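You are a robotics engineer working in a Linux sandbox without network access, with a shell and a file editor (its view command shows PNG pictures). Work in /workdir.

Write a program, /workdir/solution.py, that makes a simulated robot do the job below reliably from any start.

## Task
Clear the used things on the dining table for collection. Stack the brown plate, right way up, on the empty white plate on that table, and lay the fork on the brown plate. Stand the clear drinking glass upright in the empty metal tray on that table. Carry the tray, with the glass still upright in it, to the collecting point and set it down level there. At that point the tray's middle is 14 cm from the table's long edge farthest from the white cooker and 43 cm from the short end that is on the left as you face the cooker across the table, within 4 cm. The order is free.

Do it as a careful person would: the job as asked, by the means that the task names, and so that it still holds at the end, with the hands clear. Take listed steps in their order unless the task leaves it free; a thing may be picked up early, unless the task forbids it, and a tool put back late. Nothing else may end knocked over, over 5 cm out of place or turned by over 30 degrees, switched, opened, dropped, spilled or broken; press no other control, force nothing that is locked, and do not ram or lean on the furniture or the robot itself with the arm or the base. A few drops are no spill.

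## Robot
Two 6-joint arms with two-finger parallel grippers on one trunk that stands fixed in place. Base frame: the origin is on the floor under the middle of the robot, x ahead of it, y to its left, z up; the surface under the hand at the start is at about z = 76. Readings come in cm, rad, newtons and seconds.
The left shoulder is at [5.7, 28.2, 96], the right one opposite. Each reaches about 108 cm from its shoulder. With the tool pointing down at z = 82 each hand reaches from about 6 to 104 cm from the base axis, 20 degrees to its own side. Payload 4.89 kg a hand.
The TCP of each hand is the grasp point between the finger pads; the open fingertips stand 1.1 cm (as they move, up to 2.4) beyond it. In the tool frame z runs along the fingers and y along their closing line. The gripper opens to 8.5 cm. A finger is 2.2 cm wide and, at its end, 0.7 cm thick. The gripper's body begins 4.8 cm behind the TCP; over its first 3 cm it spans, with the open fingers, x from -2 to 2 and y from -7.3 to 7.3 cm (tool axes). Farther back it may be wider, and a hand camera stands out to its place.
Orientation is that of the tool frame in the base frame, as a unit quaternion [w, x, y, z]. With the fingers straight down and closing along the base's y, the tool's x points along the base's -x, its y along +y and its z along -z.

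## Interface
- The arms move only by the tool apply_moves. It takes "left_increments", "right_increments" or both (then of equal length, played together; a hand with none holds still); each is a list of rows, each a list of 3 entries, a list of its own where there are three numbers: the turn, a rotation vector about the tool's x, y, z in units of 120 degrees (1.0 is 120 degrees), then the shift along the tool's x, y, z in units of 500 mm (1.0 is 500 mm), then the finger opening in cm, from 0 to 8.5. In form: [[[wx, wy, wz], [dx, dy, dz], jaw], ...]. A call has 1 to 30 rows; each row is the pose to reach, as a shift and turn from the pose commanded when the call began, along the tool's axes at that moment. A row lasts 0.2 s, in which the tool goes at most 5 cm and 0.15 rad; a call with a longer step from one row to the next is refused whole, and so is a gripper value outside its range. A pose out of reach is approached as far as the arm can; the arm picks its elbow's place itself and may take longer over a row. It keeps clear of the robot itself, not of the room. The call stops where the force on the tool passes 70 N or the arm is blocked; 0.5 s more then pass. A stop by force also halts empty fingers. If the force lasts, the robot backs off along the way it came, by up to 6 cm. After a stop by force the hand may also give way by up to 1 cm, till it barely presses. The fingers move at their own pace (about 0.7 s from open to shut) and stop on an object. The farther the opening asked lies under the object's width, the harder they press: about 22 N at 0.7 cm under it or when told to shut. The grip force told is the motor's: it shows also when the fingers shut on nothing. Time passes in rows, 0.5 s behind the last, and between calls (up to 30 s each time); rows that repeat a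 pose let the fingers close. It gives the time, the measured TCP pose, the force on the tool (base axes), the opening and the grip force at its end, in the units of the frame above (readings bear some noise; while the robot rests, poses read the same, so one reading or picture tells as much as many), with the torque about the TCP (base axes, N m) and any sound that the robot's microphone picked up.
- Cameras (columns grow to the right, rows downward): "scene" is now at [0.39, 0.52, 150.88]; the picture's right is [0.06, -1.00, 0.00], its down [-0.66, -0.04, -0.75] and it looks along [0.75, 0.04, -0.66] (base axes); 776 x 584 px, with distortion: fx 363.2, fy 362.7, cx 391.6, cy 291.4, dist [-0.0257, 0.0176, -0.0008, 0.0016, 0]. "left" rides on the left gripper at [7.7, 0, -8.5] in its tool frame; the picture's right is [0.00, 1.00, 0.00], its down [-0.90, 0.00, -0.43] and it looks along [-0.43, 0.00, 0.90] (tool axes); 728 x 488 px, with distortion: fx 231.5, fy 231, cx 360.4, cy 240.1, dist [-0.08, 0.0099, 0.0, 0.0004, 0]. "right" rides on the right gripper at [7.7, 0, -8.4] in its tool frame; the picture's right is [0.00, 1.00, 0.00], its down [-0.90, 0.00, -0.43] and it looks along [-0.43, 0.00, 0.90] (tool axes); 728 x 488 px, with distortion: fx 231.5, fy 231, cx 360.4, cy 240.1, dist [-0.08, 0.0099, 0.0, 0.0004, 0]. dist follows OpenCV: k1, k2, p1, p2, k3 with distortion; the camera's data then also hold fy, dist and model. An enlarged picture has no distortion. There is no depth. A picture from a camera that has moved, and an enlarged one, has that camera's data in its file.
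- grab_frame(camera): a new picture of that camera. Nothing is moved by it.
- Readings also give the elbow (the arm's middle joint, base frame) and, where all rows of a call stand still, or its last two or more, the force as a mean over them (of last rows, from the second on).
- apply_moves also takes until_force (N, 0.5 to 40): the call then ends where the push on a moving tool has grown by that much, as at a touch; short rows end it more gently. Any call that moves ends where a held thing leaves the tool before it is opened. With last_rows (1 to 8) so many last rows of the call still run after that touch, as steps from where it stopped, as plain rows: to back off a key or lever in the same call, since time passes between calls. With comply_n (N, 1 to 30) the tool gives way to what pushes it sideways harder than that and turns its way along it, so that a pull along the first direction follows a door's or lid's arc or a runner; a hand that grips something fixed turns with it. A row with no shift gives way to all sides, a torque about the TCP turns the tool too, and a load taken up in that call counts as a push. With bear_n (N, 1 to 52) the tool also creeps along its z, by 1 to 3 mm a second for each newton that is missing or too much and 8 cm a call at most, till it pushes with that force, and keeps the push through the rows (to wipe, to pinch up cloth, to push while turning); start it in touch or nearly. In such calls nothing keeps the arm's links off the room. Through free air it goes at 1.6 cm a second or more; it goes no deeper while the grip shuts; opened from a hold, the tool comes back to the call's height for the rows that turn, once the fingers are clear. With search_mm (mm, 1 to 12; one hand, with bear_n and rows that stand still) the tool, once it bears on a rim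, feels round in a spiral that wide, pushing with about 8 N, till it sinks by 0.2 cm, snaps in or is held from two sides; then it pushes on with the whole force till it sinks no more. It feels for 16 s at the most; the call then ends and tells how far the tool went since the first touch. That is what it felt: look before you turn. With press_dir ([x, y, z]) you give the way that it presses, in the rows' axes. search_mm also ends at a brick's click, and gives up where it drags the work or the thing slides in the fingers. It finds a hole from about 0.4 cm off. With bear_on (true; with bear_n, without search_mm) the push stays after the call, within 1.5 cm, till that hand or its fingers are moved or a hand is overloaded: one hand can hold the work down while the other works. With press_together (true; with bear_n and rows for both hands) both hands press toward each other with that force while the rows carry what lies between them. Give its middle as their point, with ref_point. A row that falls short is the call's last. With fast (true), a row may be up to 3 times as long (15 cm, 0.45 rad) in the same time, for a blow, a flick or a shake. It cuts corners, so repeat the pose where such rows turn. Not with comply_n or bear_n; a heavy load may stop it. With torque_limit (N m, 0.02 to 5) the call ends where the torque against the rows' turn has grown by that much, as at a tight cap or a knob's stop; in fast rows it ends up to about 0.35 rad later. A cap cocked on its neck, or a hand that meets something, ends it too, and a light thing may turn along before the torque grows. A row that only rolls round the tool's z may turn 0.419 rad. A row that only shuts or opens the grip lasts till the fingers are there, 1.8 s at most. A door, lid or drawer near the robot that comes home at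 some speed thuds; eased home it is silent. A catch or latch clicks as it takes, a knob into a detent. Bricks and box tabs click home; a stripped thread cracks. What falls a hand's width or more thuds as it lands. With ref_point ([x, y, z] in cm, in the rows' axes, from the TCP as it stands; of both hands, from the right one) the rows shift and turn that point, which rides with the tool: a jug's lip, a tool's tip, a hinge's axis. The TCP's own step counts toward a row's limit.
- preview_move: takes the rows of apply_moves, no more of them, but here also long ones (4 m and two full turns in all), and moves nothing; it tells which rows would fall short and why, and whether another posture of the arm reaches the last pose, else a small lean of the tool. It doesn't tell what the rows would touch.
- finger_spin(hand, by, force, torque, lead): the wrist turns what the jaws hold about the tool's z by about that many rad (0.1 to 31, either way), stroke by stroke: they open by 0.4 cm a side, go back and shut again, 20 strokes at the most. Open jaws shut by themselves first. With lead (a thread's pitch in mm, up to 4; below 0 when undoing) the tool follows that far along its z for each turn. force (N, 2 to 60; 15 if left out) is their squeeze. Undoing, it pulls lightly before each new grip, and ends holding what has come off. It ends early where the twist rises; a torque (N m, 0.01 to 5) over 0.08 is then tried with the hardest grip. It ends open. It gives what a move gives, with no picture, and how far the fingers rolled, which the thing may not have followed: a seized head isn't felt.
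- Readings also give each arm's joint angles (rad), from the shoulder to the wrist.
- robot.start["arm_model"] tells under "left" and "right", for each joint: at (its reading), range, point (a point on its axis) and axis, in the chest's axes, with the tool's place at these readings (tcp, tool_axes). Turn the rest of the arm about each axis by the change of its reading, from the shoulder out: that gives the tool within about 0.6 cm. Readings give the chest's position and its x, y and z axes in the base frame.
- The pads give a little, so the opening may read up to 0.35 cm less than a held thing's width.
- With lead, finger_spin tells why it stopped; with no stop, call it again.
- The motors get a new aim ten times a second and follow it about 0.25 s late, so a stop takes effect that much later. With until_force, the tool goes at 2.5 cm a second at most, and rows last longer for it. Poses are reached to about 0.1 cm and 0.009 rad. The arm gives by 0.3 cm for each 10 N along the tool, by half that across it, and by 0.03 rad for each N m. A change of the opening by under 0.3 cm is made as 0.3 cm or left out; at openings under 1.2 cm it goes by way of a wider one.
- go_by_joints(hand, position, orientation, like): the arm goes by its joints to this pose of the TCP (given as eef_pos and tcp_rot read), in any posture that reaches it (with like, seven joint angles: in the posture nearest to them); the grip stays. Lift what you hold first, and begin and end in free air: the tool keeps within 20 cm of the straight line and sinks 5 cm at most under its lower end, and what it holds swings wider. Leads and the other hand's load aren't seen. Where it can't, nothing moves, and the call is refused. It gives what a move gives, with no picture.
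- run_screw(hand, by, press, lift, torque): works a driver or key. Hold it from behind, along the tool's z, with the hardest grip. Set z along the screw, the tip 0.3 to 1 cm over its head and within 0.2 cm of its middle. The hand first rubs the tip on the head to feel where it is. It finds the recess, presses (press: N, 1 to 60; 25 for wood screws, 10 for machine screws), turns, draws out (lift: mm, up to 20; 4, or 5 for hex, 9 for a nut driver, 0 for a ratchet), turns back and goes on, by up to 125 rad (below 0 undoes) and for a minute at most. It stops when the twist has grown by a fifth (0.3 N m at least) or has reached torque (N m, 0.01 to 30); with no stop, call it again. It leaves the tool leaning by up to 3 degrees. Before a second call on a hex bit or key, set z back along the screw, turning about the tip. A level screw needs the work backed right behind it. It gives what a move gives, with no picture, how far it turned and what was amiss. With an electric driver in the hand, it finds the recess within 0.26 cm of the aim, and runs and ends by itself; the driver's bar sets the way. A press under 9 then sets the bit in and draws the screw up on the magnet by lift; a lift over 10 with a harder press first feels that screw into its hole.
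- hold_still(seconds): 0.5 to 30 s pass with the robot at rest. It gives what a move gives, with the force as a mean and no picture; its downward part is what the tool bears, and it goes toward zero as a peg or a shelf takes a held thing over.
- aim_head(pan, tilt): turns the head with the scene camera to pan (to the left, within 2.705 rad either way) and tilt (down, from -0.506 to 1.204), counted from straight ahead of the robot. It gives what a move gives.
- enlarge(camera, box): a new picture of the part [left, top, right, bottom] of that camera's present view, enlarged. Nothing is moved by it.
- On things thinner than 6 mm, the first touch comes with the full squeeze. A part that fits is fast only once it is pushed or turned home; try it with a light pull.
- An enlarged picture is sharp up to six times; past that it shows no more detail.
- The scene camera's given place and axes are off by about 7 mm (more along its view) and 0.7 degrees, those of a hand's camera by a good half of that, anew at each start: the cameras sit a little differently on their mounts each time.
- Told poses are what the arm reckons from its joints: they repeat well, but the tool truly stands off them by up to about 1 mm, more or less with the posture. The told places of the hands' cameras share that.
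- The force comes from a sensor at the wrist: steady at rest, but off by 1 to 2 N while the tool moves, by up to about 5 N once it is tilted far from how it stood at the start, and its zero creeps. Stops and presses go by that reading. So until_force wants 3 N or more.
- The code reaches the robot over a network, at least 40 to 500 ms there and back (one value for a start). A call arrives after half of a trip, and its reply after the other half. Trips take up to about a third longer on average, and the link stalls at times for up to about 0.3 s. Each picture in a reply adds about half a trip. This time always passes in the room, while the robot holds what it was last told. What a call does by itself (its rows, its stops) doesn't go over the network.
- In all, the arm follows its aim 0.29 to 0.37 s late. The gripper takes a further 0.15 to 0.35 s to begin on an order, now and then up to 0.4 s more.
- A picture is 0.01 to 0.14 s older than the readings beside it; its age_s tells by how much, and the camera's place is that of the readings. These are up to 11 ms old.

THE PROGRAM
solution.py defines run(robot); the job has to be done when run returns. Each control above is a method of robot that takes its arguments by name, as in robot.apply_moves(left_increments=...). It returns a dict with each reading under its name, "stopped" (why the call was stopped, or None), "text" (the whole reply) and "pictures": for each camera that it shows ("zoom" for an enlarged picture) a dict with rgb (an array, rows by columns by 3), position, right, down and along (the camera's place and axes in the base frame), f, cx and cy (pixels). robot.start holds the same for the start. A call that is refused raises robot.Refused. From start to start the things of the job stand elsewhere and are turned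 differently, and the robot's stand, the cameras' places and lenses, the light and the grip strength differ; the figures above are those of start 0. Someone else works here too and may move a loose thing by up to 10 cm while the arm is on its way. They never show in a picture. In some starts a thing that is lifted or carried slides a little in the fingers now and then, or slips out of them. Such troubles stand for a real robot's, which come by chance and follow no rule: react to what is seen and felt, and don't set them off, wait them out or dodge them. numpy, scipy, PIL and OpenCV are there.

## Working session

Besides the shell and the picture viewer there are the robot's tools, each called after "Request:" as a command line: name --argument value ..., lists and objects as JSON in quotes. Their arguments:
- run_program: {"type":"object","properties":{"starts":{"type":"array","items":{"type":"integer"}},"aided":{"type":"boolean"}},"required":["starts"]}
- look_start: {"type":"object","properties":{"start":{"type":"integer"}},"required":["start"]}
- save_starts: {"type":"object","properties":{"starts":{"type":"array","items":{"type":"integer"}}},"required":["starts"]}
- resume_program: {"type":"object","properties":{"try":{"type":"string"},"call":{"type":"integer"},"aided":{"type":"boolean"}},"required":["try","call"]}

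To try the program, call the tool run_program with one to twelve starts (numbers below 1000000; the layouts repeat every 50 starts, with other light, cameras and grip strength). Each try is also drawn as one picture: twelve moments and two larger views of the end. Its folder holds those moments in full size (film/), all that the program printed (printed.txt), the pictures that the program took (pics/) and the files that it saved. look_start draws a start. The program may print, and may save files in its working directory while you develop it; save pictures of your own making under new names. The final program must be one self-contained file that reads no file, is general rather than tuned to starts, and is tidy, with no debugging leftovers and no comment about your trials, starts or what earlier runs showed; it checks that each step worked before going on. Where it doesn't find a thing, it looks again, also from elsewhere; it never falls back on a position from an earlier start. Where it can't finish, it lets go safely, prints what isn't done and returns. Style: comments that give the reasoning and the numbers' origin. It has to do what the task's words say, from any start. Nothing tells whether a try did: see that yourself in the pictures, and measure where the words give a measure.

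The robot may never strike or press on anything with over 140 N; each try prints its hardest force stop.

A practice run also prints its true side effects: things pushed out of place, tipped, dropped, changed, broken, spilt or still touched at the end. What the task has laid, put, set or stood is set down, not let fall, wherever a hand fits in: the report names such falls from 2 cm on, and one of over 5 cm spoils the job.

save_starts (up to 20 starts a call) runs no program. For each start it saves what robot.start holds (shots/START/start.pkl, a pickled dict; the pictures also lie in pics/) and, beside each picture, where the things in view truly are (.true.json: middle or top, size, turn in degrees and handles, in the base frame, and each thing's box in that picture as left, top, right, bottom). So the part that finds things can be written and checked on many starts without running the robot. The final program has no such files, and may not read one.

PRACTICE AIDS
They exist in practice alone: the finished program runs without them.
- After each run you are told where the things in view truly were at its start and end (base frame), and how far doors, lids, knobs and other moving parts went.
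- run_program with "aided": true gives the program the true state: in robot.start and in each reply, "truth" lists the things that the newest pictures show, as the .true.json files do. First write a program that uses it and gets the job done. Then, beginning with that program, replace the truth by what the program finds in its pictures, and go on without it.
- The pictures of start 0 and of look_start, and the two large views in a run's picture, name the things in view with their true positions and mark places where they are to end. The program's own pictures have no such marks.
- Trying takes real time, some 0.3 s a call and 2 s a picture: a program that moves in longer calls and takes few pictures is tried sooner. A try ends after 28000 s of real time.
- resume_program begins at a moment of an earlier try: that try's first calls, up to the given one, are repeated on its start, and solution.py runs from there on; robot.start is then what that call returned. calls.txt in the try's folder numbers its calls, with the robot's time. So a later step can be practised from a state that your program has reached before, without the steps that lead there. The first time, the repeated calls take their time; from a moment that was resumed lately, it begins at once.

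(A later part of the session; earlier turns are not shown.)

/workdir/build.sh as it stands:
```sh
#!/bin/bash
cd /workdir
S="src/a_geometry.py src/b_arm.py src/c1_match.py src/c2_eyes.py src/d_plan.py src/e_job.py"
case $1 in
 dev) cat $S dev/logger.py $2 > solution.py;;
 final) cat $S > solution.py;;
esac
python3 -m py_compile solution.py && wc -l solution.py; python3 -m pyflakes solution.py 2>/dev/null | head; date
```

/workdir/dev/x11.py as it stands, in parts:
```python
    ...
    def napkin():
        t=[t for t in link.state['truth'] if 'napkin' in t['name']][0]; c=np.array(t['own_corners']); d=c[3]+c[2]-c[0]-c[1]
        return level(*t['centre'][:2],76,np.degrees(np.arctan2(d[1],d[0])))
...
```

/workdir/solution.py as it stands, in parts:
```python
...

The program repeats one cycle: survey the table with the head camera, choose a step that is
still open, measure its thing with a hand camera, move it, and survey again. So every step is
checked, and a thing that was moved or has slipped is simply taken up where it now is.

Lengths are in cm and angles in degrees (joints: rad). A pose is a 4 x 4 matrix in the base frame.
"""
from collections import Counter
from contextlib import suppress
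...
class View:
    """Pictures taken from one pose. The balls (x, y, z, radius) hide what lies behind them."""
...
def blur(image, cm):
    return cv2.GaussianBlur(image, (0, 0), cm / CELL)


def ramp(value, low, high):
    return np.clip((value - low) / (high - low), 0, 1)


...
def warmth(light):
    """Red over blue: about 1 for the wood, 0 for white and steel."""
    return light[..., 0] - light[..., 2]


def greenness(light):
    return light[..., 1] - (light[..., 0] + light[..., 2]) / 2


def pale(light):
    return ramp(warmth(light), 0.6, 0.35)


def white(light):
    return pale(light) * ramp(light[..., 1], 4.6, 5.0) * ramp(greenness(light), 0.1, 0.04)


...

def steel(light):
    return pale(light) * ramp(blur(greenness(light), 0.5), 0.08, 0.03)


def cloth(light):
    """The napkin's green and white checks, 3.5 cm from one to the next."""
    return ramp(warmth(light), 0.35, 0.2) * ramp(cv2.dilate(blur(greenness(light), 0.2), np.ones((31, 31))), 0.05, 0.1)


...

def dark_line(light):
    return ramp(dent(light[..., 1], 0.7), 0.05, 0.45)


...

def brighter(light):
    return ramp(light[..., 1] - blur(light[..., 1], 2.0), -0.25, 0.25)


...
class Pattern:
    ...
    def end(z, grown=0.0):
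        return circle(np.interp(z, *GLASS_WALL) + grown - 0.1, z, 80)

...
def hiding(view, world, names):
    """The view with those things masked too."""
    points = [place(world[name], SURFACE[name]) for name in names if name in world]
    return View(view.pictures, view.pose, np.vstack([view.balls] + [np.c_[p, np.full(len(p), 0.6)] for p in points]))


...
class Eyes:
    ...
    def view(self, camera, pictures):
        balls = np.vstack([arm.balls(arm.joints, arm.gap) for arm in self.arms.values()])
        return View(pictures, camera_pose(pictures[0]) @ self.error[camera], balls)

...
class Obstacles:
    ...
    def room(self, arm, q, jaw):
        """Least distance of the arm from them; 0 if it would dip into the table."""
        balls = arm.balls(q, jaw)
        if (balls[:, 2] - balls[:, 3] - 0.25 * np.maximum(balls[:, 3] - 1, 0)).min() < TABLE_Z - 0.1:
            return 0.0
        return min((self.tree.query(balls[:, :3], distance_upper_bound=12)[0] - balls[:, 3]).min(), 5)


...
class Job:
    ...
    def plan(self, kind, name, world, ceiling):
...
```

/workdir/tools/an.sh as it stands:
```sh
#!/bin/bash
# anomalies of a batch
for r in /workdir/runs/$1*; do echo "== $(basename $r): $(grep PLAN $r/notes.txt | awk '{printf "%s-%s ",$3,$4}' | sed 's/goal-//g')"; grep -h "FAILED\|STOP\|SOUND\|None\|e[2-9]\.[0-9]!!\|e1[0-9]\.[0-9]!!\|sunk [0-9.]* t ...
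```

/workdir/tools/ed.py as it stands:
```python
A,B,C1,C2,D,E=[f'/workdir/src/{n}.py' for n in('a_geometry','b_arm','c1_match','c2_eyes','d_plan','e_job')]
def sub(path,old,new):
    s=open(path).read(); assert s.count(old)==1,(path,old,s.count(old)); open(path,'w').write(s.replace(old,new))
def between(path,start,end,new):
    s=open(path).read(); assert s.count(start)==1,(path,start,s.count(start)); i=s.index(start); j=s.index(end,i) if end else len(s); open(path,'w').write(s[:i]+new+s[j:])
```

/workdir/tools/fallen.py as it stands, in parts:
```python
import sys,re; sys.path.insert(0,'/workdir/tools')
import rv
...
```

Request:
run_program --starts '[333,345,334,335,349,351,352,323,326,340,343,347]' --aided true

```text
start 333: the program ran to its end; ended at 436 s after 163 calls; force stops 0; side effects: none; picture: runs/042_start333/film.png
truly, at the start (base frame, cm): plate middle [65.8, 23.9, 77.4], turned 174.0 degrees; plate middle [91.0, 26.0, 77.4], turned -90.0 degrees; fork middle [70.7, 0.9, 76.4], turned 174.0 degrees; glass middle [90.4, -0.9, 80.7], turned -167.0 degrees; baking tin middle [75.6, -24.0, 78.3], turned 106.0 degrees; dinner place top [70.0, 30.0, 76.0], turned -90.0 degrees; green napkin middle [70.2, -48.1, 76.1], its own corners [[56.3, -37.5, 76.1], [59.2, -61.2, 76.1], [83.2, -58.5, 76.1], [80.3, -34.8, 76.6]], 100% lying open; mug middle [90.8, 42.5, 80.6], turned -60.0 degrees
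truly, at the end (base frame, cm): plate middle [90.6, 26.0, 78.3], turned -174.0 degrees; plate middle [91.0, 26.0, 77.4], turned -90.0 degrees; fork middle [90.3, 26.0, 79.3], turned 165.0 degrees; glass middle [67.4, 22.0, 81.1], turned 116.0 degrees; baking tin middle [67.4, 21.8, 78.2], turned 90.0 degrees; dinner place top [70.0, 30.0, 76.0], turned -90.0 degrees; green napkin middle [70.3, -48.1, 76.1], its own corners [[56.9, -37.1, 76.1], [59.2, -60.8, 76.1], [83.2, -58.3, 76.1], [80.4, -35.7, 76.6]], 100% lying open
truly, parts that move: egg box lid turns from 0 (shut) to 150 (open) degrees: -0 at the start, -0 to -0 on the way, -0 at the end
Done.

start 345: the program ran to its end; ended at 402 s after 167 calls; force stops 0; side effects: none; picture: runs/042_start345/film.png
truly, at the start (base frame, cm): plate middle [65.2, 20.8, 77.4], turned -89.0 degrees; plate middle [91.0, 26.0, 77.4], turned -90.0 degrees; fork middle [69.0, -1.1, 76.4], turned -90.0 degrees; glass middle [80.0, -2.9, 80.7], turned 139.0 degrees; baking tin middle [78.5, -27.3, 78.3], turned -23.0 degrees; dinner place top [70.0, 30.0, 76.0], turned -90.0 degrees; mug middle [90.8, 42.5, 80.6], turned -60.0 degrees; green napkin middle [70.2, -48.1, 76.1], its own corners [[56.3, -37.5, 76.1], [59.2, -61.2, 76.1], [83.2, -58.5, 76.1], [80.3, -34.8, 76.6]], 100% lying open
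truly, at the end (base frame, cm): plate middle [90.7, 26.1, 78.3], turned -75.0 degrees; plate middle [91.0, 26.0, 77.4], turned -90.0 degrees; fork middle [90.2, 26.0, 79.2], turned -45.0 degrees; glass middle [66.9, 21.7, 81.1], turned -108.0 degrees; baking tin middle [66.8, 22.4, 78.2], turned 90.0 degrees; dinner place top [70.0, 30.0, 76.0], turned -90.0 degrees; green napkin middle [69.2, -48.5, 76.3], its own corners [[56.9, -37.3, 76.1], [59.4, -61.1, 76.1], [83.1, -56.9, 76.1], [73.8, -36.1, 76.5]], 94% lying open
Done.

start 334: the program ran to its end; ended at 477 s after 192 calls; force stops 0; side effects: none; picture: runs/042_start334/film.png
truly, at the start (base frame, cm): plate middle [64.5, 23.7, 77.4], turned -108.0 degrees; plate middle [91.0, 26.0, 77.4], turned -90.0 degrees; fork middle [69.0, -1.1, 76.4], turned -90.0 degrees; glass middle [76.9, -6.0, 80.7], turned 33.0 degrees; baking tin middle [69.4, -33.3, 78.3], turned 174.0 degrees; dinner place top [70.0, 30.0, 76.0], turned -90.0 degrees; green napkin middle [70.2, -48.1, 76.1], its own corners [[56.3, -37.5, 76.1], [59.2, -61.2, 76.1], [83.2, -58.5, 76.1], [80.3, -34.8, 76.6]], 100% lying open
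truly, at the end (base frame, cm): plate middle [90.6, 26.2, 78.3], turned -96.0 degrees; plate middle [91.0, 26.0, 77.4], turned -90.0 degrees; fork middle [91.0, 26.1, 79.3], turned -45.0 degrees; glass middle [66.9, 21.6, 81.1], turned 44.0 degrees; baking tin middle [67.1, 22.0, 78.2], turned -90.0 degrees; dinner place top [70.0, 30.0, 76.0], turned -90.0 degrees; green napkin middle [70.2, -48.1, 76.1], its own corners [[56.5, -37.4, 76.1], [59.6, -61.1, 76.1], [83.5, -57.9, 76.1], [79.8, -35.5, 77.5]], 100% lying open
Done.

start 335: the program ran to its end; ended at 421 s after 163 calls; force stops 0; side effects: none; picture: runs/042_start335/film.png
truly, at the start (base frame, cm): plate middle [60.0, 11.0, 77.4], turned -90.0 degrees; plate middle [86.0, 21.0, 77.4], turned -90.0 degrees; fork middle [72.0, -4.8, 76.4], turned -171.0 degrees; glass middle [86.0, 4.5, 80.7], turned 3.0 degrees; baking tin middle [72.8, -32.9, 78.3], turned 98.0 degrees; dinner place top [65.0, 25.0, 76.0], turned -90.0 degrees; green napkin middle [65.2, -53.1, 76.1], its own corners [[51.3, -42.4, 76.1], [54.2, -66.2, 76.1], [78.2, -63.5, 76.1], [75.3, -39.8, 76.6]], 100% lying open
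truly, at the end (base frame, cm): plate middle [85.9, 20.9, 78.3], turned -60.0 degrees; plate middle [86.0, 21.0, 77.4], turned -90.0 degrees; fork middle [85.8, 20.7, 79.3], turned 180.0 degrees; glass middle [61.9, 16.8, 81.1], turned -67.0 degrees; baking tin middle [61.8, 16.5, 78.2], turned 89.0 degrees; dinner place top [65.0, 25.0, 76.0], turned -90.0 degrees; green napkin middle [64.8, -53.4, 76.1], its own corners [[51.4, -42.9, 76.1], [54.5, -66.6, 76.1], [78.1, -62.4, 76.1], [73.5, -40.6, 76.6]], 100% lying open; mug middle [85.8, 37.5, 80.6], turned -60.0 degrees
Done.

start 349: the program ran to its end; ended at 576 s after 206 calls; force stops 0; side effects: none; picture: runs/042_start349/film.png
truly, at the start (base frame, cm): plate middle [60.0, 11.0, 77.4], turned -90.0 degrees; plate middle [86.0, 21.0, 77.4], turned -90.0 degrees; fork middle [67.7, -9.6, 76.4], turned -126.0 degrees; glass middle [89.0, -16.7, 80.7], turned -97.0 degrees; baking tin middle [75.1, -34.7, 78.3], turned -176.0 degrees; dinner place top [65.0, 25.0, 76.0], turned -90.0 degrees; green napkin middle [65.2, -53.1, 76.1], its own corners [[51.3, -42.4, 76.1], [54.2, -66.2, 76.1], [78.2, -63.5, 76.1], [75.3, -39.8, 76.6]], 100% lying open; mug middle [85.8, 37.5, 80.6], turned -60.0 degrees; bowl middle [94.0, -55.0, 79.1], turned -90.0 degrees
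truly, at the end (base frame, cm): plate middle [85.7, 21.1, 78.3], turned -64.0 degrees; plate middle [86.0, 21.1, 77.4], turned -91.0 degrees; fork middle [85.3, 20.9, 79.2], turned -135.0 degrees; glass middle [62.8, 16.8, 81.1], turned -80.0 degrees; baking tin middle [62.5, 16.7, 78.2], turned -90.0 degrees; dinner place top [65.0, 25.0, 76.0], turned -90.0 degrees; green napkin middle [65.1, -53.1, 76.1], its own corners [[51.5, -42.3, 76.1], [54.3, -66.0, 76.1], [78.3, -63.0, 76.1], [74.3, -40.5, 76.8]], 100% lying open; mug middle [85.9, 37.5, 80.6], turned -59.0 degrees
truly, parts that move: egg box lid turns from 0 (shut) to 150 (open) degrees: -0 at the start, -0 to -0 on the way, -0 at the end
Done.

start 351: the program ran to its end; ended at 490 s after 196 calls; force stops 0; side effects: none; picture: runs/042_start351/film.png
truly, at the start (base frame, cm): plate middle [65.0, 16.0, 77.4], turned -90.0 degrees; plate middle [91.0, 26.0, 77.4], turned -90.0 degrees; fork middle [76.7, -0.2, 76.4], turned -10.0 degrees; glass middle [80.0, -10.8, 80.7], turned 42.0 degrees; baking tin middle [75.9, -35.1, 78.3], turned -176.0 degrees; dinner place top [70.0, 30.0, 76.0], turned -90.0 degrees; green napkin middle [70.2, -48.1, 76.1], its own corners [[56.3, -37.4, 76.1], [59.2, -61.2, 76.1], [83.2, -58.5, 76.1], [80.3, -34.8, 76.6]], 100% lying open
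truly, at the end (base frame, cm): plate middle [90.8, 26.6, 78.3], turned -72.0 degrees; plate middle [91.1, 26.4, 77.4], turned -94.0 degrees; fork middle [90.6, 26.6, 79.3], turned -15.0 degrees; glass middle [67.3, 21.8, 81.1], turned 58.0 degrees; baking tin middle [67.1, 21.6, 78.2], turned -90.0 degrees; dinner place top [70.0, 30.0, 76.0], turned -90.0 degrees; green napkin middle [70.2, -48.2, 76.1], its own corners [[56.4, -37.6, 76.1], [59.6, -61.3, 76.1], [83.5, -57.9, 76.1], [78.6, -36.2, 78.2]], 100% lying open
Done.

start 352: the program ran to its end; ended at 453 s after 183 calls; force stops 0; side effects: none; picture: runs/042_start352/film.png
truly, at the start (base frame, cm): plate middle [63.1, 16.0, 77.4], turned 170.0 degrees; plate middle [91.0, 26.0, 77.4], turned -90.0 degrees; fork middle [77.1, -0.5, 76.4], turned -170.0 degrees; glass middle [84.4, -9.6, 80.7], turned -68.0 degrees; baking tin middle [69.4, -28.6, 78.3], turned -10.0 degrees; dinner place top [70.0, 30.0, 76.0], turned -90.0 degrees; green napkin middle [70.2, -48.1, 76.1], its own corners [[56.3, -37.5, 76.1], [59.2, -61.2, 76.1], [83.2, -58.5, 76.1], [80.3, -34.8, 76.6]], 100% lying open
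truly, at the end (base frame, cm): plate middle [90.7, 25.7, 78.3], turned -177.0 degrees; plate middle [91.0, 26.0, 77.4], turned -90.0 degrees; fork middle [90.3, 25.8, 79.2], turned -180.0 degrees; glass middle [67.1, 21.6, 81.1], turned -55.0 degrees; baking tin middle [67.1, 21.5, 78.2], turned 90.0 degrees; dinner place top [70.0, 30.0, 76.0], turned -90.0 degrees; green napkin middle [70.3, -48.1, 76.1], its own corners [[56.8, -37.2, 76.1], [59.4, -61.0, 76.1], [83.3, -58.2, 76.1], [80.2, -35.6, 76.6]], 100% lying open
truly, parts that move: egg box lid turns from 0 (shut) to 150 (open) degrees: -0 at the start, -0 to -0 on the way, -0 at the end
Done.

start 323: the program ran to its end; ended at 397 s after 164 calls; force stops 0; side effects: none; picture: runs/042_start323/film.png
truly, at the start (base frame, cm): plate middle [65.0, 16.0, 77.4], turned -90.0 degrees; plate middle [91.0, 26.0, 77.4], turned -90.0 degrees; fork middle [69.0, -1.1, 76.4], turned -90.0 degrees; glass middle [84.4, -0.3, 80.7], turned 159.0 degrees; baking tin middle [78.8, -28.5, 78.3], turned 97.0 degrees; dinner place top [70.0, 30.0, 76.0], turned -90.0 degrees; green napkin middle [70.2, -48.1, 76.1], its own corners [[56.3, -37.5, 76.1], [59.2, -61.2, 76.1], [83.2, -58.5, 76.1], [80.3, -34.8, 76.6]], 100% lying open
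truly, at the end (base frame, cm): plate middle [90.6, 26.0, 78.3], turned -81.0 degrees; plate middle [91.0, 26.0, 77.4], turned -90.0 degrees; fork middle [90.6, 25.9, 79.3], turned -60.0 degrees; glass middle [67.1, 22.0, 81.1], turned 89.0 degrees; baking tin middle [67.2, 22.0, 78.2], turned 90.0 degrees; dinner place top [70.0, 30.0, 76.0], turned -90.0 degrees; green napkin middle [70.1, -48.1, 76.1], its own corners [[56.6, -37.4, 76.1], [59.3, -61.1, 76.1], [83.2, -57.9, 76.1], [80.0, -35.3, 76.6]], 100% lying open
truly, parts that move: egg box lid turns from 0 (shut) to 150 (open) degrees: -0 at the start, -0 to -0 on the way, -0 at the end
Done.

start 326: the program ran to its end; ended at 400 s after 163 calls; force stops 0; side effects: none; picture: runs/042_start326/film.png
truly, at the start (base frame, cm): plate middle [64.0, 26.4, 77.4], turned 5.0 degrees; plate middle [91.0, 31.0, 77.4], turned -90.0 degrees; fork middle [72.6, 2.9, 76.4], turned 132.0 degrees; glass middle [88.7, 4.3, 80.7], turned -62.0 degrees; baking tin middle [70.0, -21.9, 78.3], turned 168.0 degrees; dinner place top [70.0, 35.0, 76.0], turned -90.0 degrees; mug middle [90.8, 47.5, 80.6], turned -60.0 degrees
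truly, at the end (base frame, cm): plate middle [90.6, 31.0, 78.3], turned 12.0 degrees; plate middle [91.0, 31.0, 77.4], turned -90.0 degrees; fork middle [90.1, 31.1, 79.3], turned 135.0 degrees; glass middle [66.9, 26.9, 81.1], turned -120.0 degrees; baking tin middle [67.0, 27.0, 78.2], turned 90.0 degrees; dinner place top [70.0, 35.0, 76.0], turned -90.0 degrees; green napkin middle [70.4, -43.1, 76.1], its own corners [[56.8, -32.2, 76.1], [59.5, -56.0, 76.1], [83.5, -53.1, 76.1], [80.1, -30.6, 76.6]], 100% lying open
truly, parts that move: egg box lid turns from 0 (shut) to 150 (open) degrees: -0 at the start, -0 to -0 on the way, -0 at the end
Done.

start 340: the program ran to its end; ended at 483 s after 192 calls; force stops 0; side effects: none; picture: runs/042_start340/film.png
truly, at the start (base frame, cm): plate middle [67.2, 24.4, 77.4], turned -87.0 degrees; plate middle [91.0, 26.0, 77.4], turned -90.0 degrees; fork middle [69.1, -1.9, 76.4], turned 175.0 degrees; glass middle [87.9, 8.1, 80.7], turned 111.0 degrees; baking tin middle [75.8, -29.2, 78.3], turned 108.0 degrees; dinner place top [70.0, 30.0, 76.0], turned -90.0 degrees
truly, at the end (base frame, cm): plate middle [91.0, 26.1, 78.3], turned -90.0 degrees; plate middle [90.9, 25.9, 77.4], turned -88.0 degrees; fork middle [90.8, 25.9, 79.2], turned 165.0 degrees; glass middle [68.3, 22.3, 81.1], turned 32.0 degrees; baking tin middle [67.0, 21.9, 78.2], turned 89.0 degrees; dinner place top [70.0, 30.0, 76.0], turned -90.0 degrees; green napkin middle [70.0, -48.1, 76.1], its own corners [[56.1, -37.7, 76.1], [59.7, -61.3, 76.1], [83.5, -57.5, 76.1], [79.0, -35.4, 76.6]], 100% lying open
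truly, parts that move: egg box lid turns from 0 (shut) to 150 (open) degrees: -0 at the start, -0 to -0 on the way, -0 at the end
Done.

start 343: the program ran to its end; ended at 485 s after 183 calls; force stops 0; side effects: none; picture: runs/042_start343/film.png
truly, at the start (base frame, cm): plate middle [61.9, 9.5, 77.4], turned 97.0 degrees; plate middle [91.0, 21.0, 77.4], turned -90.0 degrees; fork middle [67.0, -8.2, 76.4], turned 167.0 degrees; glass middle [88.8, -7.9, 80.7], turned -156.0 degrees; baking tin middle [72.0, -37.8, 78.3], turned -161.0 degrees; dinner place top [70.0, 25.0, 76.0], turned -90.0 degrees; green napkin middle [70.2, -53.1, 76.1], its own corners [[56.3, -42.5, 76.1], [59.2, -66.2, 76.1], [83.2, -63.5, 76.1], [80.3, -39.8, 76.6]], 100% lying open; bowl middle [99.0, -55.0, 79.1], turned -90.0 degrees; milk jug middle [111.1, -35.1, 83.5], turned -120.0 degrees
truly, at the end (base frame, cm): plate middle [90.8, 20.9, 78.3], turned 109.0 degrees; plate middle [91.0, 21.1, 77.4], turned -91.0 degrees; fork middle [90.6, 21.0, 79.3], turned 165.0 degrees; glass middle [66.7, 16.9, 81.1], turned -154.0 degrees; baking tin middle [67.1, 16.9, 78.2], turned -90.0 degrees; dinner place top [70.0, 25.0, 76.0], turned -90.0 degrees; green napkin middle [70.1, -53.2, 76.1], its own corners [[56.4, -42.5, 76.1], [59.5, -66.2, 76.1], [83.4, -62.8, 76.1], [79.2, -40.6, 76.6]], 100% lying open
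Done.

start 347: the program ran to its end; ended at 388 s after 152 calls; force stops 0; side effects: none; picture: runs/042_start347/film.png
truly, at the start (base frame, cm): plate middle [61.1, 21.9, 77.4], turned -173.0 degrees; plate middle [86.0, 31.0, 77.4], turned -90.0 degrees; fork middle [72.2, 1.5, 76.4], turned 136.0 degrees; glass middle [86.6, -1.2, 80.7], turned 25.0 degrees; baking tin middle [63.7, -21.1, 78.3], turned -18.0 degrees; dinner place top [65.0, 35.0, 76.0], turned -90.0 degrees; green napkin middle [65.2, -43.1, 76.1], its own corners [[51.3, -32.4, 76.1], [54.2, -56.2, 76.1], [78.2, -53.5, 76.1], [75.3, -29.8, 76.6]], 100% lying open; mug middle [85.8, 47.5, 80.6], turned -60.0 degrees
truly, at the end (base frame, cm): plate middle [85.2, 31.4, 78.4], turned -148.0 degrees; plate middle [86.0, 31.0, 77.4], turned -90.0 degrees; fork middle [85.7, 31.4, 79.4], turned 150.0 degrees; glass middle [62.7, 27.2, 81.1], turned -51.0 degrees; baking tin middle [62.6, 27.3, 78.2], turned -90.0 degrees; dinner place top [65.0, 35.0, 76.0], turned -90.0 degrees; green napkin middle [65.3, -43.0, 76.1], its own corners [[51.4, -32.3, 76.1], [54.3, -56.0, 76.1], [78.3, -53.3, 76.1], [75.3, -29.7, 76.6]], 100% lying open; mug middle [85.8, 47.5, 80.6], turned -60.0 degrees
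Done.
```

```bash
cd /workdir && python3 - <<'EOF'
import pickle,numpy as np
L=pickle.load(open('runs/041_start314/log.pkl','rb'))
for e in L:
    if 95<=e['n']<=113:
        T={t['name']:t for t in e.get('truth',[])}
        s=e['state']
        print(e['n'],e['control'],e['tag'],e['kw'],np.round(s['left_eef_pos'],1),np.round(s['left_force'],1),s['left_finger_gap'],[(k,T[k]['centre'],T[k].get('tilt')) for k in('fork','glass') if k in T] if e['cams'] else '')
EOF
tools/an.sh 042
```

```text
95 apply_moves None {'right_increments': 15} [ 58.  46. 112.] [ 0.3 -0.5  0.6] 8.53 
96 apply_moves travel {'left_increments': 13} [82.4 11.4 91.7] [0.  0.1 0.5] 8.53 
97 apply_moves approach {'left_increments': 16, 'until_force': 8} [82.3 11.4 84.8] [ 0.  -0.4  0.6] 8.53 
98 apply_moves take {'left_increments': 13, 'until_force': 6} [82.3 11.3 79.3] [-0.5  0.   1.4] 8.53 
99 apply_moves take {'left_increments': 5} [82.3 11.3 79.3] [-0.1 -0.4  1.1] 6.8 
100 apply_moves None {'left_increments': 4} [82.5 11.3 81.4] [ 0.3 -0.9  0.2] 6.55 
101 apply_moves carry {'left_increments': 1} [82.4 11.3 81.4] [ 0.9 -0.4  0.5] 6.55 
102 grab_frame sunk_glass:left {'camera': 'left'} [82.4 11.3 81.4] [ 0.9 -0.4  0.5] 6.55 [('fork', [67.8, 1.5, 76.4], 0), ('glass', [79.2, 11.2, 79.0], 84)]
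103 apply_moves carry {'left_increments': 22} [76.5  3.9 81.4] [ 1.6 -1.1  3.7] 6.53 
104 apply_moves carry {'left_increments': 21} [76.8 11.3 81.4] [-2.5 -1.   5.5] 6.53 
105 grab_frame sunk_glass:left {'camera': 'left'} [76.8 11.3 81.4] [-2.5 -1.   5.5] 6.53 [('fork', [64.1, -0.3, 76.4], 0), ('glass', [80.0, 11.3, 79.0], 84)]
106 apply_moves set_down {'left_increments': 4, 'until_force': 4} [76.8 11.3 81.4] [-0.1 -0.7  2.1] 6.53 
107 apply_moves set_down {'left_increments': 18, 'until_force': 4} [76.9 11.3 81.4] [ 0.3 -1.3  1.7] 6.53 
108 apply_moves let_go {'left_increments': 5} [76.9 11.3 81.4] [-0.3 -0.4  0.9] 8.53 
109 apply_moves let_go {'left_increments': 9} [77.  11.3 86.9] [ 0.  -1.   0.3] 8.53 
110 apply_moves None {'left_increments': 5} [77.  11.4 93.8] [ 0.3 -0.6  0.7] 8.53 
111 apply_moves travel {'left_increments': 25} [ 57.9  46.  111.9] [-0.1 -0.6  0.5] 8.53 
112 grab_frame survey {'camera': 'scene'} [ 57.9  46.  111.9] [-0.1 -0.6  0.5] 8.53 [('fork', [64.1, -0.3, 76.4], 0), ('glass', [80.1, 11.3, 79.0], 84)]
113 enlarge survey {'camera': 'scene', 'box': [124, 223, 337, 371]} [ 57.9  46.  111.9] [-0.1 -0.6  0.5] 8.53 [('fork', [64.1, -0.3, 76.4], 0), ('glass', [80.1, 11.3, 79.0], 84)]
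== 042_start323: brown fork seat-tray pull-tray glass tray napkin 
[100]   STOP stopped in row 18 (left hand): the held thing left the tool; the commanded pose is now the measured one
== 042_start326: brown fork seat-tray pull-tray glass tray napkin 
== 042_start333: brown fork seat-tray pull-tray glass tray napkin 
== 042_start334: brown fork seat-tray aside-glass seat-tray pull-tray glass glass tray napkin 
[135]   approach FAILED
== 042_start335: brown fork seat-tray pull-tray glass tray napkin 
== 042_start340: brown fork fork seat-tray pull-tray glass tray tray napkin 
[57]   STOP stopped in row 11 (left hand): the held thing left the tool; the commanded pose is now the measured one
[57]   carry FAILED gap 0.00 F [0.0, 0.0, 0.0] h5.4
[156]   STOP stopped in row 8 (right hand): the held thing left the tool; the commanded pose is now the measured one
[156]   carry FAILED gap 0.00 F [1.7, -1.3, 2.9] h3.0
== 042_start343: brown fork seat-tray aside-glass seat-tray pull-tray glass tray napkin 
[140]   sunk 2.4 true 2.1
== 042_start345: brown fork pull-tray aside-glass pull-tray glass tray napkin 
[102]   STOP stopped in row 17 (left hand): the held thing left the tool; the commanded pose is now the measured one
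== 042_start347: brown fork seat-tray pull-tray glass tray 
== 042_start349: brown brown fork fork seat-tray aside-glass seat-tray pull-tray glass tray napkin 
[31]   approach FAILED
[66]   STOP stopped in row 1 (left hand): the held thing left the tool; the commanded pose is now the measured one
[66]   carry FAILED gap 0.00 F [0.9, 0.6, -0.2] h5.4
== 042_start351: brown fork fork seat-tray aside-glass seat-tray pull-tray glass tray napkin 
[56]   STOP stopped in row 5 (left hand): the held thing left the tool; the commanded pose is now the measured one
[56]   carry FAILED gap 0.00 F [-0.4, 0.4, -0.4] h5.4
== 042_start352: brown fork seat-tray aside-glass seat-tray pull-tray glass tray napkin 
```

```bash
cd /workdir && python3 - <<'EOF'
import pickle,numpy as np
for run,n in (('042_start340',57),('042_start349',66),('042_start351',56),('042_start340',156)):
  L=pickle.load(open(f'runs/{run}/log.pkl','rb')); print(run)
  for e in L:
    if n-4<=e['n']<=n+5:
        T={t['name']:t for t in e.get('truth',[])}
        s=e['state']; h='left' if n<100 else 'right'
        print(' ',e['n'],e['control'],e['tag'],list(e['kw'].values()),np.round(s[h+'_eef_pos'],1),np.round(s[h+'_force'],1),s[h+'_finger_gap'],s.get(h+'_grasp_force'),[(k,T[k]['centre'],T[k].get('tilt')) for k in('fork','baking tin') if k in T] if e['cams'] else '')
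EOF
```

```text
042_start340
  53 enlarge close:fork ['left', [0, 0, 728, 412]] [71.2 -2.2 82.6] [1.1 0.1 0. ] 3.04 0.0 [('fork', [69.1, -1.9, 76.4], 0), ('baking tin', [75.8, -29.2, 78.3], 0)]
  54 apply_moves take [11, 6] [71.3 -2.  78.5] [-0.2  0.3  0.2] 3.04 0.1 
  55 apply_moves take [5] [71.3 -2.  78.6] [0.3 0.1 0.2] 1.4 30.7 
  56 apply_moves None [5] [71.3 -2.  81.1] [-0.6 -0.6 -1.2] 1.4 30.9 
  57 apply_moves carry [15] [77.6 15.7 83.4] [0. 0. 0.] 0.0 22.7 
  58 apply_moves let_go [8] [77.5 15.7 87.5] [ 0.2  0.1 -0.9] 0.0 22.2 
  59 apply_moves None [5] [77.5 15.7 94.4] [ 0.2  0.  -0.5] 0.0 22.2 
  60 apply_moves travel [12] [ 58.1  46.  112. ] [ 0.3 -0.8  0.2] 8.53 0.1 
  61 grab_frame survey ['scene'] [ 58.1  46.  112. ] [ 0.3 -0.8  0.2] 8.53 0.1 [('fork', [73.2, 11.9, 76.4], 0), ('baking tin', [75.8, -29.2, 78.3], 0)]
  62 enlarge survey ['scene', [99, 218, 332, 379]] [ 58.1  46.  112. ] [ 0.3 -0.8  0.2] 8.53 0.1 [('fork', [73.2, 11.9, 76.4], 0), ('baking tin', [75.8, -29.2, 78.3], 0)]
042_start349
  62 enlarge close:fork ['left', [0, 0, 728, 444]] [69.  -7.8 82.6] [ 0.9 -0.2 -0.3] 2.99 0.1 [('fork', [67.7, -9.6, 76.4], 0), ('baking tin', [75.1, -34.7, 78.3], 0)]
  63 apply_moves take [11, 6] [68.9 -7.9 78.5] [-0.3  0.7  0.1] 2.99 0.1 
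  64 apply_moves take [5] [68.9 -7.9 78.5] [-0.2  0.6  0.1] 1.39 39.6 
  65 apply_moves None [5] [68.9 -7.9 81.1] [ 0.2  0.3 -0.7] 1.28 0.8 
  66 apply_moves carry [13] [69.  -7.8 81.1] [ 0.9  0.6 -0.2] 0.0 29.9 
  67 apply_moves let_go [8] [69.  -7.8 85.1] [-0.4  0.3 -0.3] 0.0 30.6 
  68 apply_moves None [5] [69.  -7.8 92.2] [-0.3  0.4 -1.4] 0.0 30.1 
  69 apply_moves travel [16] [ 57.9  46.  111.9] [0.8 0.2 0.3] 8.52 0.0 
  70 grab_frame survey ['scene'] [ 57.9  46.  111.9] [0.8 0.2 0.3] 8.52 0.0 [('fork', [67.7, -9.6, 76.4], 0), ('baking tin', [75.1, -34.7, 78.3], 0)]
  71 enlarge survey ['scene', [110, 220, 335, 376]] [ 57.9  46.  111.9] [0.8 0.2 0.3] 8.52 0.0 [('fork', [67.7, -9.6, 76.4], 0), ('baking tin', [75.1, -34.7, 78.3], 0)]
042_start351
  52 apply_moves approach [16, 8] [74.9  0.3 82.6] [0.1 0.4 0.4] 3.04 0.1 
  53 enlarge close:fork ['left', [0, 0, 728, 432]] [74.9  0.3 82.6] [0.1 0.4 0.4] 3.04 0.1 [('fork', [76.7, -0.2, 76.4], 0), ('baking tin', [75.9, -35.1, 78.3], 0)]
  54 apply_moves take [11, 6] [74.5  0.1 78.5] [-0.3 -0.1 -0.3] 3.04 0.1 
  55 apply_moves take [5] [74.5  0.1 78.5] [-0.1  0.1  0. ] 1.39 23.5 
  56 apply_moves None [5] [74.5  0.2 81. ] [-0.4  0.4 -0.4] 0.0 19.4 
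  57 apply_moves let_go [8] [74.5  0.2 85. ] [ 0.1  0.4 -0.8] 0.0 19.1 
  58 apply_moves None [5] [74.5  0.2 92.1] [ 0.2 -0.2 -0.8] 0.0 19.7 
  59 apply_moves travel [15] [ 57.9  46.  111.9] [0.5 0.1 0.2] 8.47 0.1 
  60 grab_frame survey ['scene'] [ 57.9  46.  111.9] [0.5 0.1 0.2] 8.47 0.1 [('fork', [76.5, -0.3, 76.4], 0), ('baking tin', [75.9, -35.1, 78.3], 0)]
  61 enlarge survey ['scene', [105, 219, 334, 377]] [ 57.9  46.  111.9] [0.5 0.1 0.2] 8.47 0.1 [('fork', [76.5, -0.3, 76.4], 0), ('baking tin', [75.9, -35.1, 78.3], 0)]
042_start340
  152 apply_moves take [12, 6] [ 82.8 -26.7  79.8] [ 0.1 -0.4  0.8] 3.25 0.1 
  153 apply_moves take [5] [ 82.8 -26.6  79.8] [0.5 0.5 0.6] 0.28 27.0 
  154 apply_moves None [5] [ 82.8 -26.8  82.7] [ 0.1 -0.1 -3.4] 0.28 26.3 
  155 apply_moves carry [1] [ 82.8 -26.8  82.7] [ 0.2  0.1 -3.7] 0.28 26.0 
  156 apply_moves carry [28] [ 75.8 -16.2  82.8] [ 1.7 -1.3  2.9] 0.0 25.1 
  157 apply_moves let_go [9] [ 75.4 -16.8  87.8] [ 0.4  0.1 -0.2] 0.0 24.9 
  158 apply_moves None [5] [ 75.4 -16.8  94.8] [ 0.  -0.2 -0.3] 0.0 24.6 
  159 apply_moves travel [11] [ 58. -46. 112.] [0.5 0.1 0.2] 8.53 0.1 
  160 grab_frame survey ['scene'] [ 58. -46. 112.] [0.5 0.1 0.2] 8.53 0.1 [('fork', [90.8, 25.9, 79.2], 5), ('baking tin', [81.9, -8.6, 78.2], 0)]
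  161 enlarge survey ['scene', [99, 218, 332, 379]] [ 58. -46. 112.] [0.5 0.1 0.2] 8.53 0.1 [('fork', [90.8, 25.9, 79.2], 5), ('baking tin', [81.9, -8.6, 78.2], 0)]
```

```bash
cd /workdir && python3 - <<'EOF'
import sys; sys.path.insert(0,'/workdir/tools')
from ed import *
between(A,'The program repeats one cycle','Lengths are in cm','''The program repeats one cycle: survey the table with the head camera, choose a step that is
still open, measure its thing from close by, move it, and survey again. So every step is checked,
and a thing that was moved, has slipped or has fallen over is simply taken up where it now is.
If the tray stands on a corner of the napkin, it is freed from that first, and the napkin is slid
back at the end.

''')
sub(C1,'''def greenness(light):
''','''def greenness(light):
    """Green over the mean of red and blue: about 0 for white and steel, 0.1 or more for the napkin."""
''')
sub(C1,'''def pale(light):
''','''# The tones: each says from 0 to 1 how much a spot looks like a thing. They work on the logarithm
# of the light, so a colour is a difference that shade and exposure don't change.

def pale(light):
''')
sub(C1,'''def white(light):
''','''def white(light):
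    """Pale, not green, and bright: over 90 to 140 grey levels."""
''')
sub(C1,'''def steel(light):
''','''def steel(light):
    """Pale and not green, at any brightness, for it mirrors the room."""
''')
sub(C1,'''def dark_line(light):
''','''def dark_line(light):
    """Light is bent away in the glass's rim, which is 0.2 cm thick."""
''')
sub(C1,'''def brighter(light):
''','''def brighter(light):
    """Than the 2 cm around it."""
''')
EOF
./build.sh final; awk 'length>115{print FILENAME": "FNR": "length}' solution.py; grep -n -i "trial\|start \|starts\|earlier run\|debug\|TODO\|truth\|print(" solution.py; python3 -c "import pyflakes" 
```

```text
1541 solution.py
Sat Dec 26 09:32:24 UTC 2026
solution.py: 466: 119
solution.py: 677: 117
322:        """Open or shut the fingers, and wait the second that they take to start and arrive."""
1033:    # What stands right beside the start or the goal (the mug's handle, by the white plate) is
1287:        world, todo = self.world, open_steps(self.world)
1288:        ready = [name for name in todo if WAITS_FOR.get(name) not in todo and name in world
1292:        if "tray" in todo and caught_corner(world) is not None:
1345:        even = start + share[:, None] * (end - start)
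1408:        arm, start = plan.arm, self.world[plan.name]
1491:        arm, (other, pin), start = plan.arm, plan.pin, self.world["tray"]
1534:        print("The robot refused a move:", refusal)
1539:        print("Not done:", WORDS[name])
1541:        print("Done.")Traceback (most recent call last):
  File "<string>", line 1, in <module>
    import pyflakes
ModuleNotFoundError: No module named 'pyflakes'
```

```bash
cd /workdir && cat > tools/lint.py <<'EOF'
import ast,collections
src=open('/workdir/solution.py').read(); T=ast.parse(src)
loads=collections.Counter(n.id for n in ast.walk(T) if isinstance(n,ast.Name) and isinstance(n.ctx,ast.Load))
attrs=collections.Counter(n.attr for n in ast.walk(T) if isinstance(n,ast.Attribute) and isinstance(n.ctx,ast.Load))
for n in T.body:
    names=[n.name] if isinstance(n,(ast.FunctionDef,ast.ClassDef)) else [a.asname or a.name for a in n.names] if isinstance(n,(ast.Import,ast.ImportFrom)) else [x.id for t in n.targets for x in ast.walk(t) if isinstance(x,ast.Name)] if isinstance(n,ast.Assign) else []
    for k in names:
        if not loads[k] and k!='run': print('unused',k)
    if isinstance(n,ast.ClassDef):
        for m in n.body:
            if isinstance(m,ast.FunctionDef) and not m.name.startswith('__') and not attrs[m.name]: print('unused method',n.name,m.name)
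for n in ast.walk(T):
    if isinstance(n,ast.Attribute) and isinstance(n.ctx,ast.Store) and not attrs[n.attr]: print('unused attr',n.attr)
    if isinstance(n,ast.FunctionDef):
        L={x.id for x in ast.walk(n) if isinstance(x,ast.Name) and isinstance(x.ctx,ast.Load)}
        for x in ast.walk(n):
            k=x.id if isinstance(x,ast.Name) and isinstance(x.ctx,ast.Store) else x.arg if isinstance(x,ast.arg) else None
            if k and k not in L and k not in('_','self'): print('unused local',n.name,k)
for i,l in enumerate(src.splitlines(),1):
    if len(l)>115: print(i,len(l),l)
EOF
python3 - <<'EOF'
import sys; sys.path.insert(0,'/workdir/tools')
from ed import *
sub(C1,'"""Light is bent away in the glass\'s rim, which is 0.2 cm thick."""','"""The rim of the glass bends the light away, and shows as a line under 0.7 cm wide."""')
sub(C1,': about 0 for white and steel, 0.1 or more for the napkin."""',': about 0 for white and steel."""')
sub(E,'arm, (other, pin), start = plan.arm, plan.pin, self.world["tray"]','arm, (other, pin) = plan.arm, plan.pin')
sub(C1,'''    return ramp(warmth(light), 0.35, 0.2) * ramp(cv2.dilate(blur(greenness(light), 0.2), np.ones((31, 31))), 0.05, 0.1)
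''','''    green_nearby = cv2.dilate(blur(greenness(light), 0.2), np.ones((31, 31)))
    return ramp(warmth(light), 0.35, 0.2) * ramp(green_nearby, 0.05, 0.1)
''')
sub(C2,'''    return View(view.pictures, view.pose, np.vstack([view.balls] + [np.c_[p, np.full(len(p), 0.6)] for p in points]))
''','''    balls = [np.c_[p, np.full(len(p), 0.6)] for p in points]
    return View(view.pictures, view.pose, np.vstack([view.balls] + balls))
''')
EOF
./build.sh final; python3 tools/lint.py
```

```text
1543 solution.py
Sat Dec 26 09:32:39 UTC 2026
```

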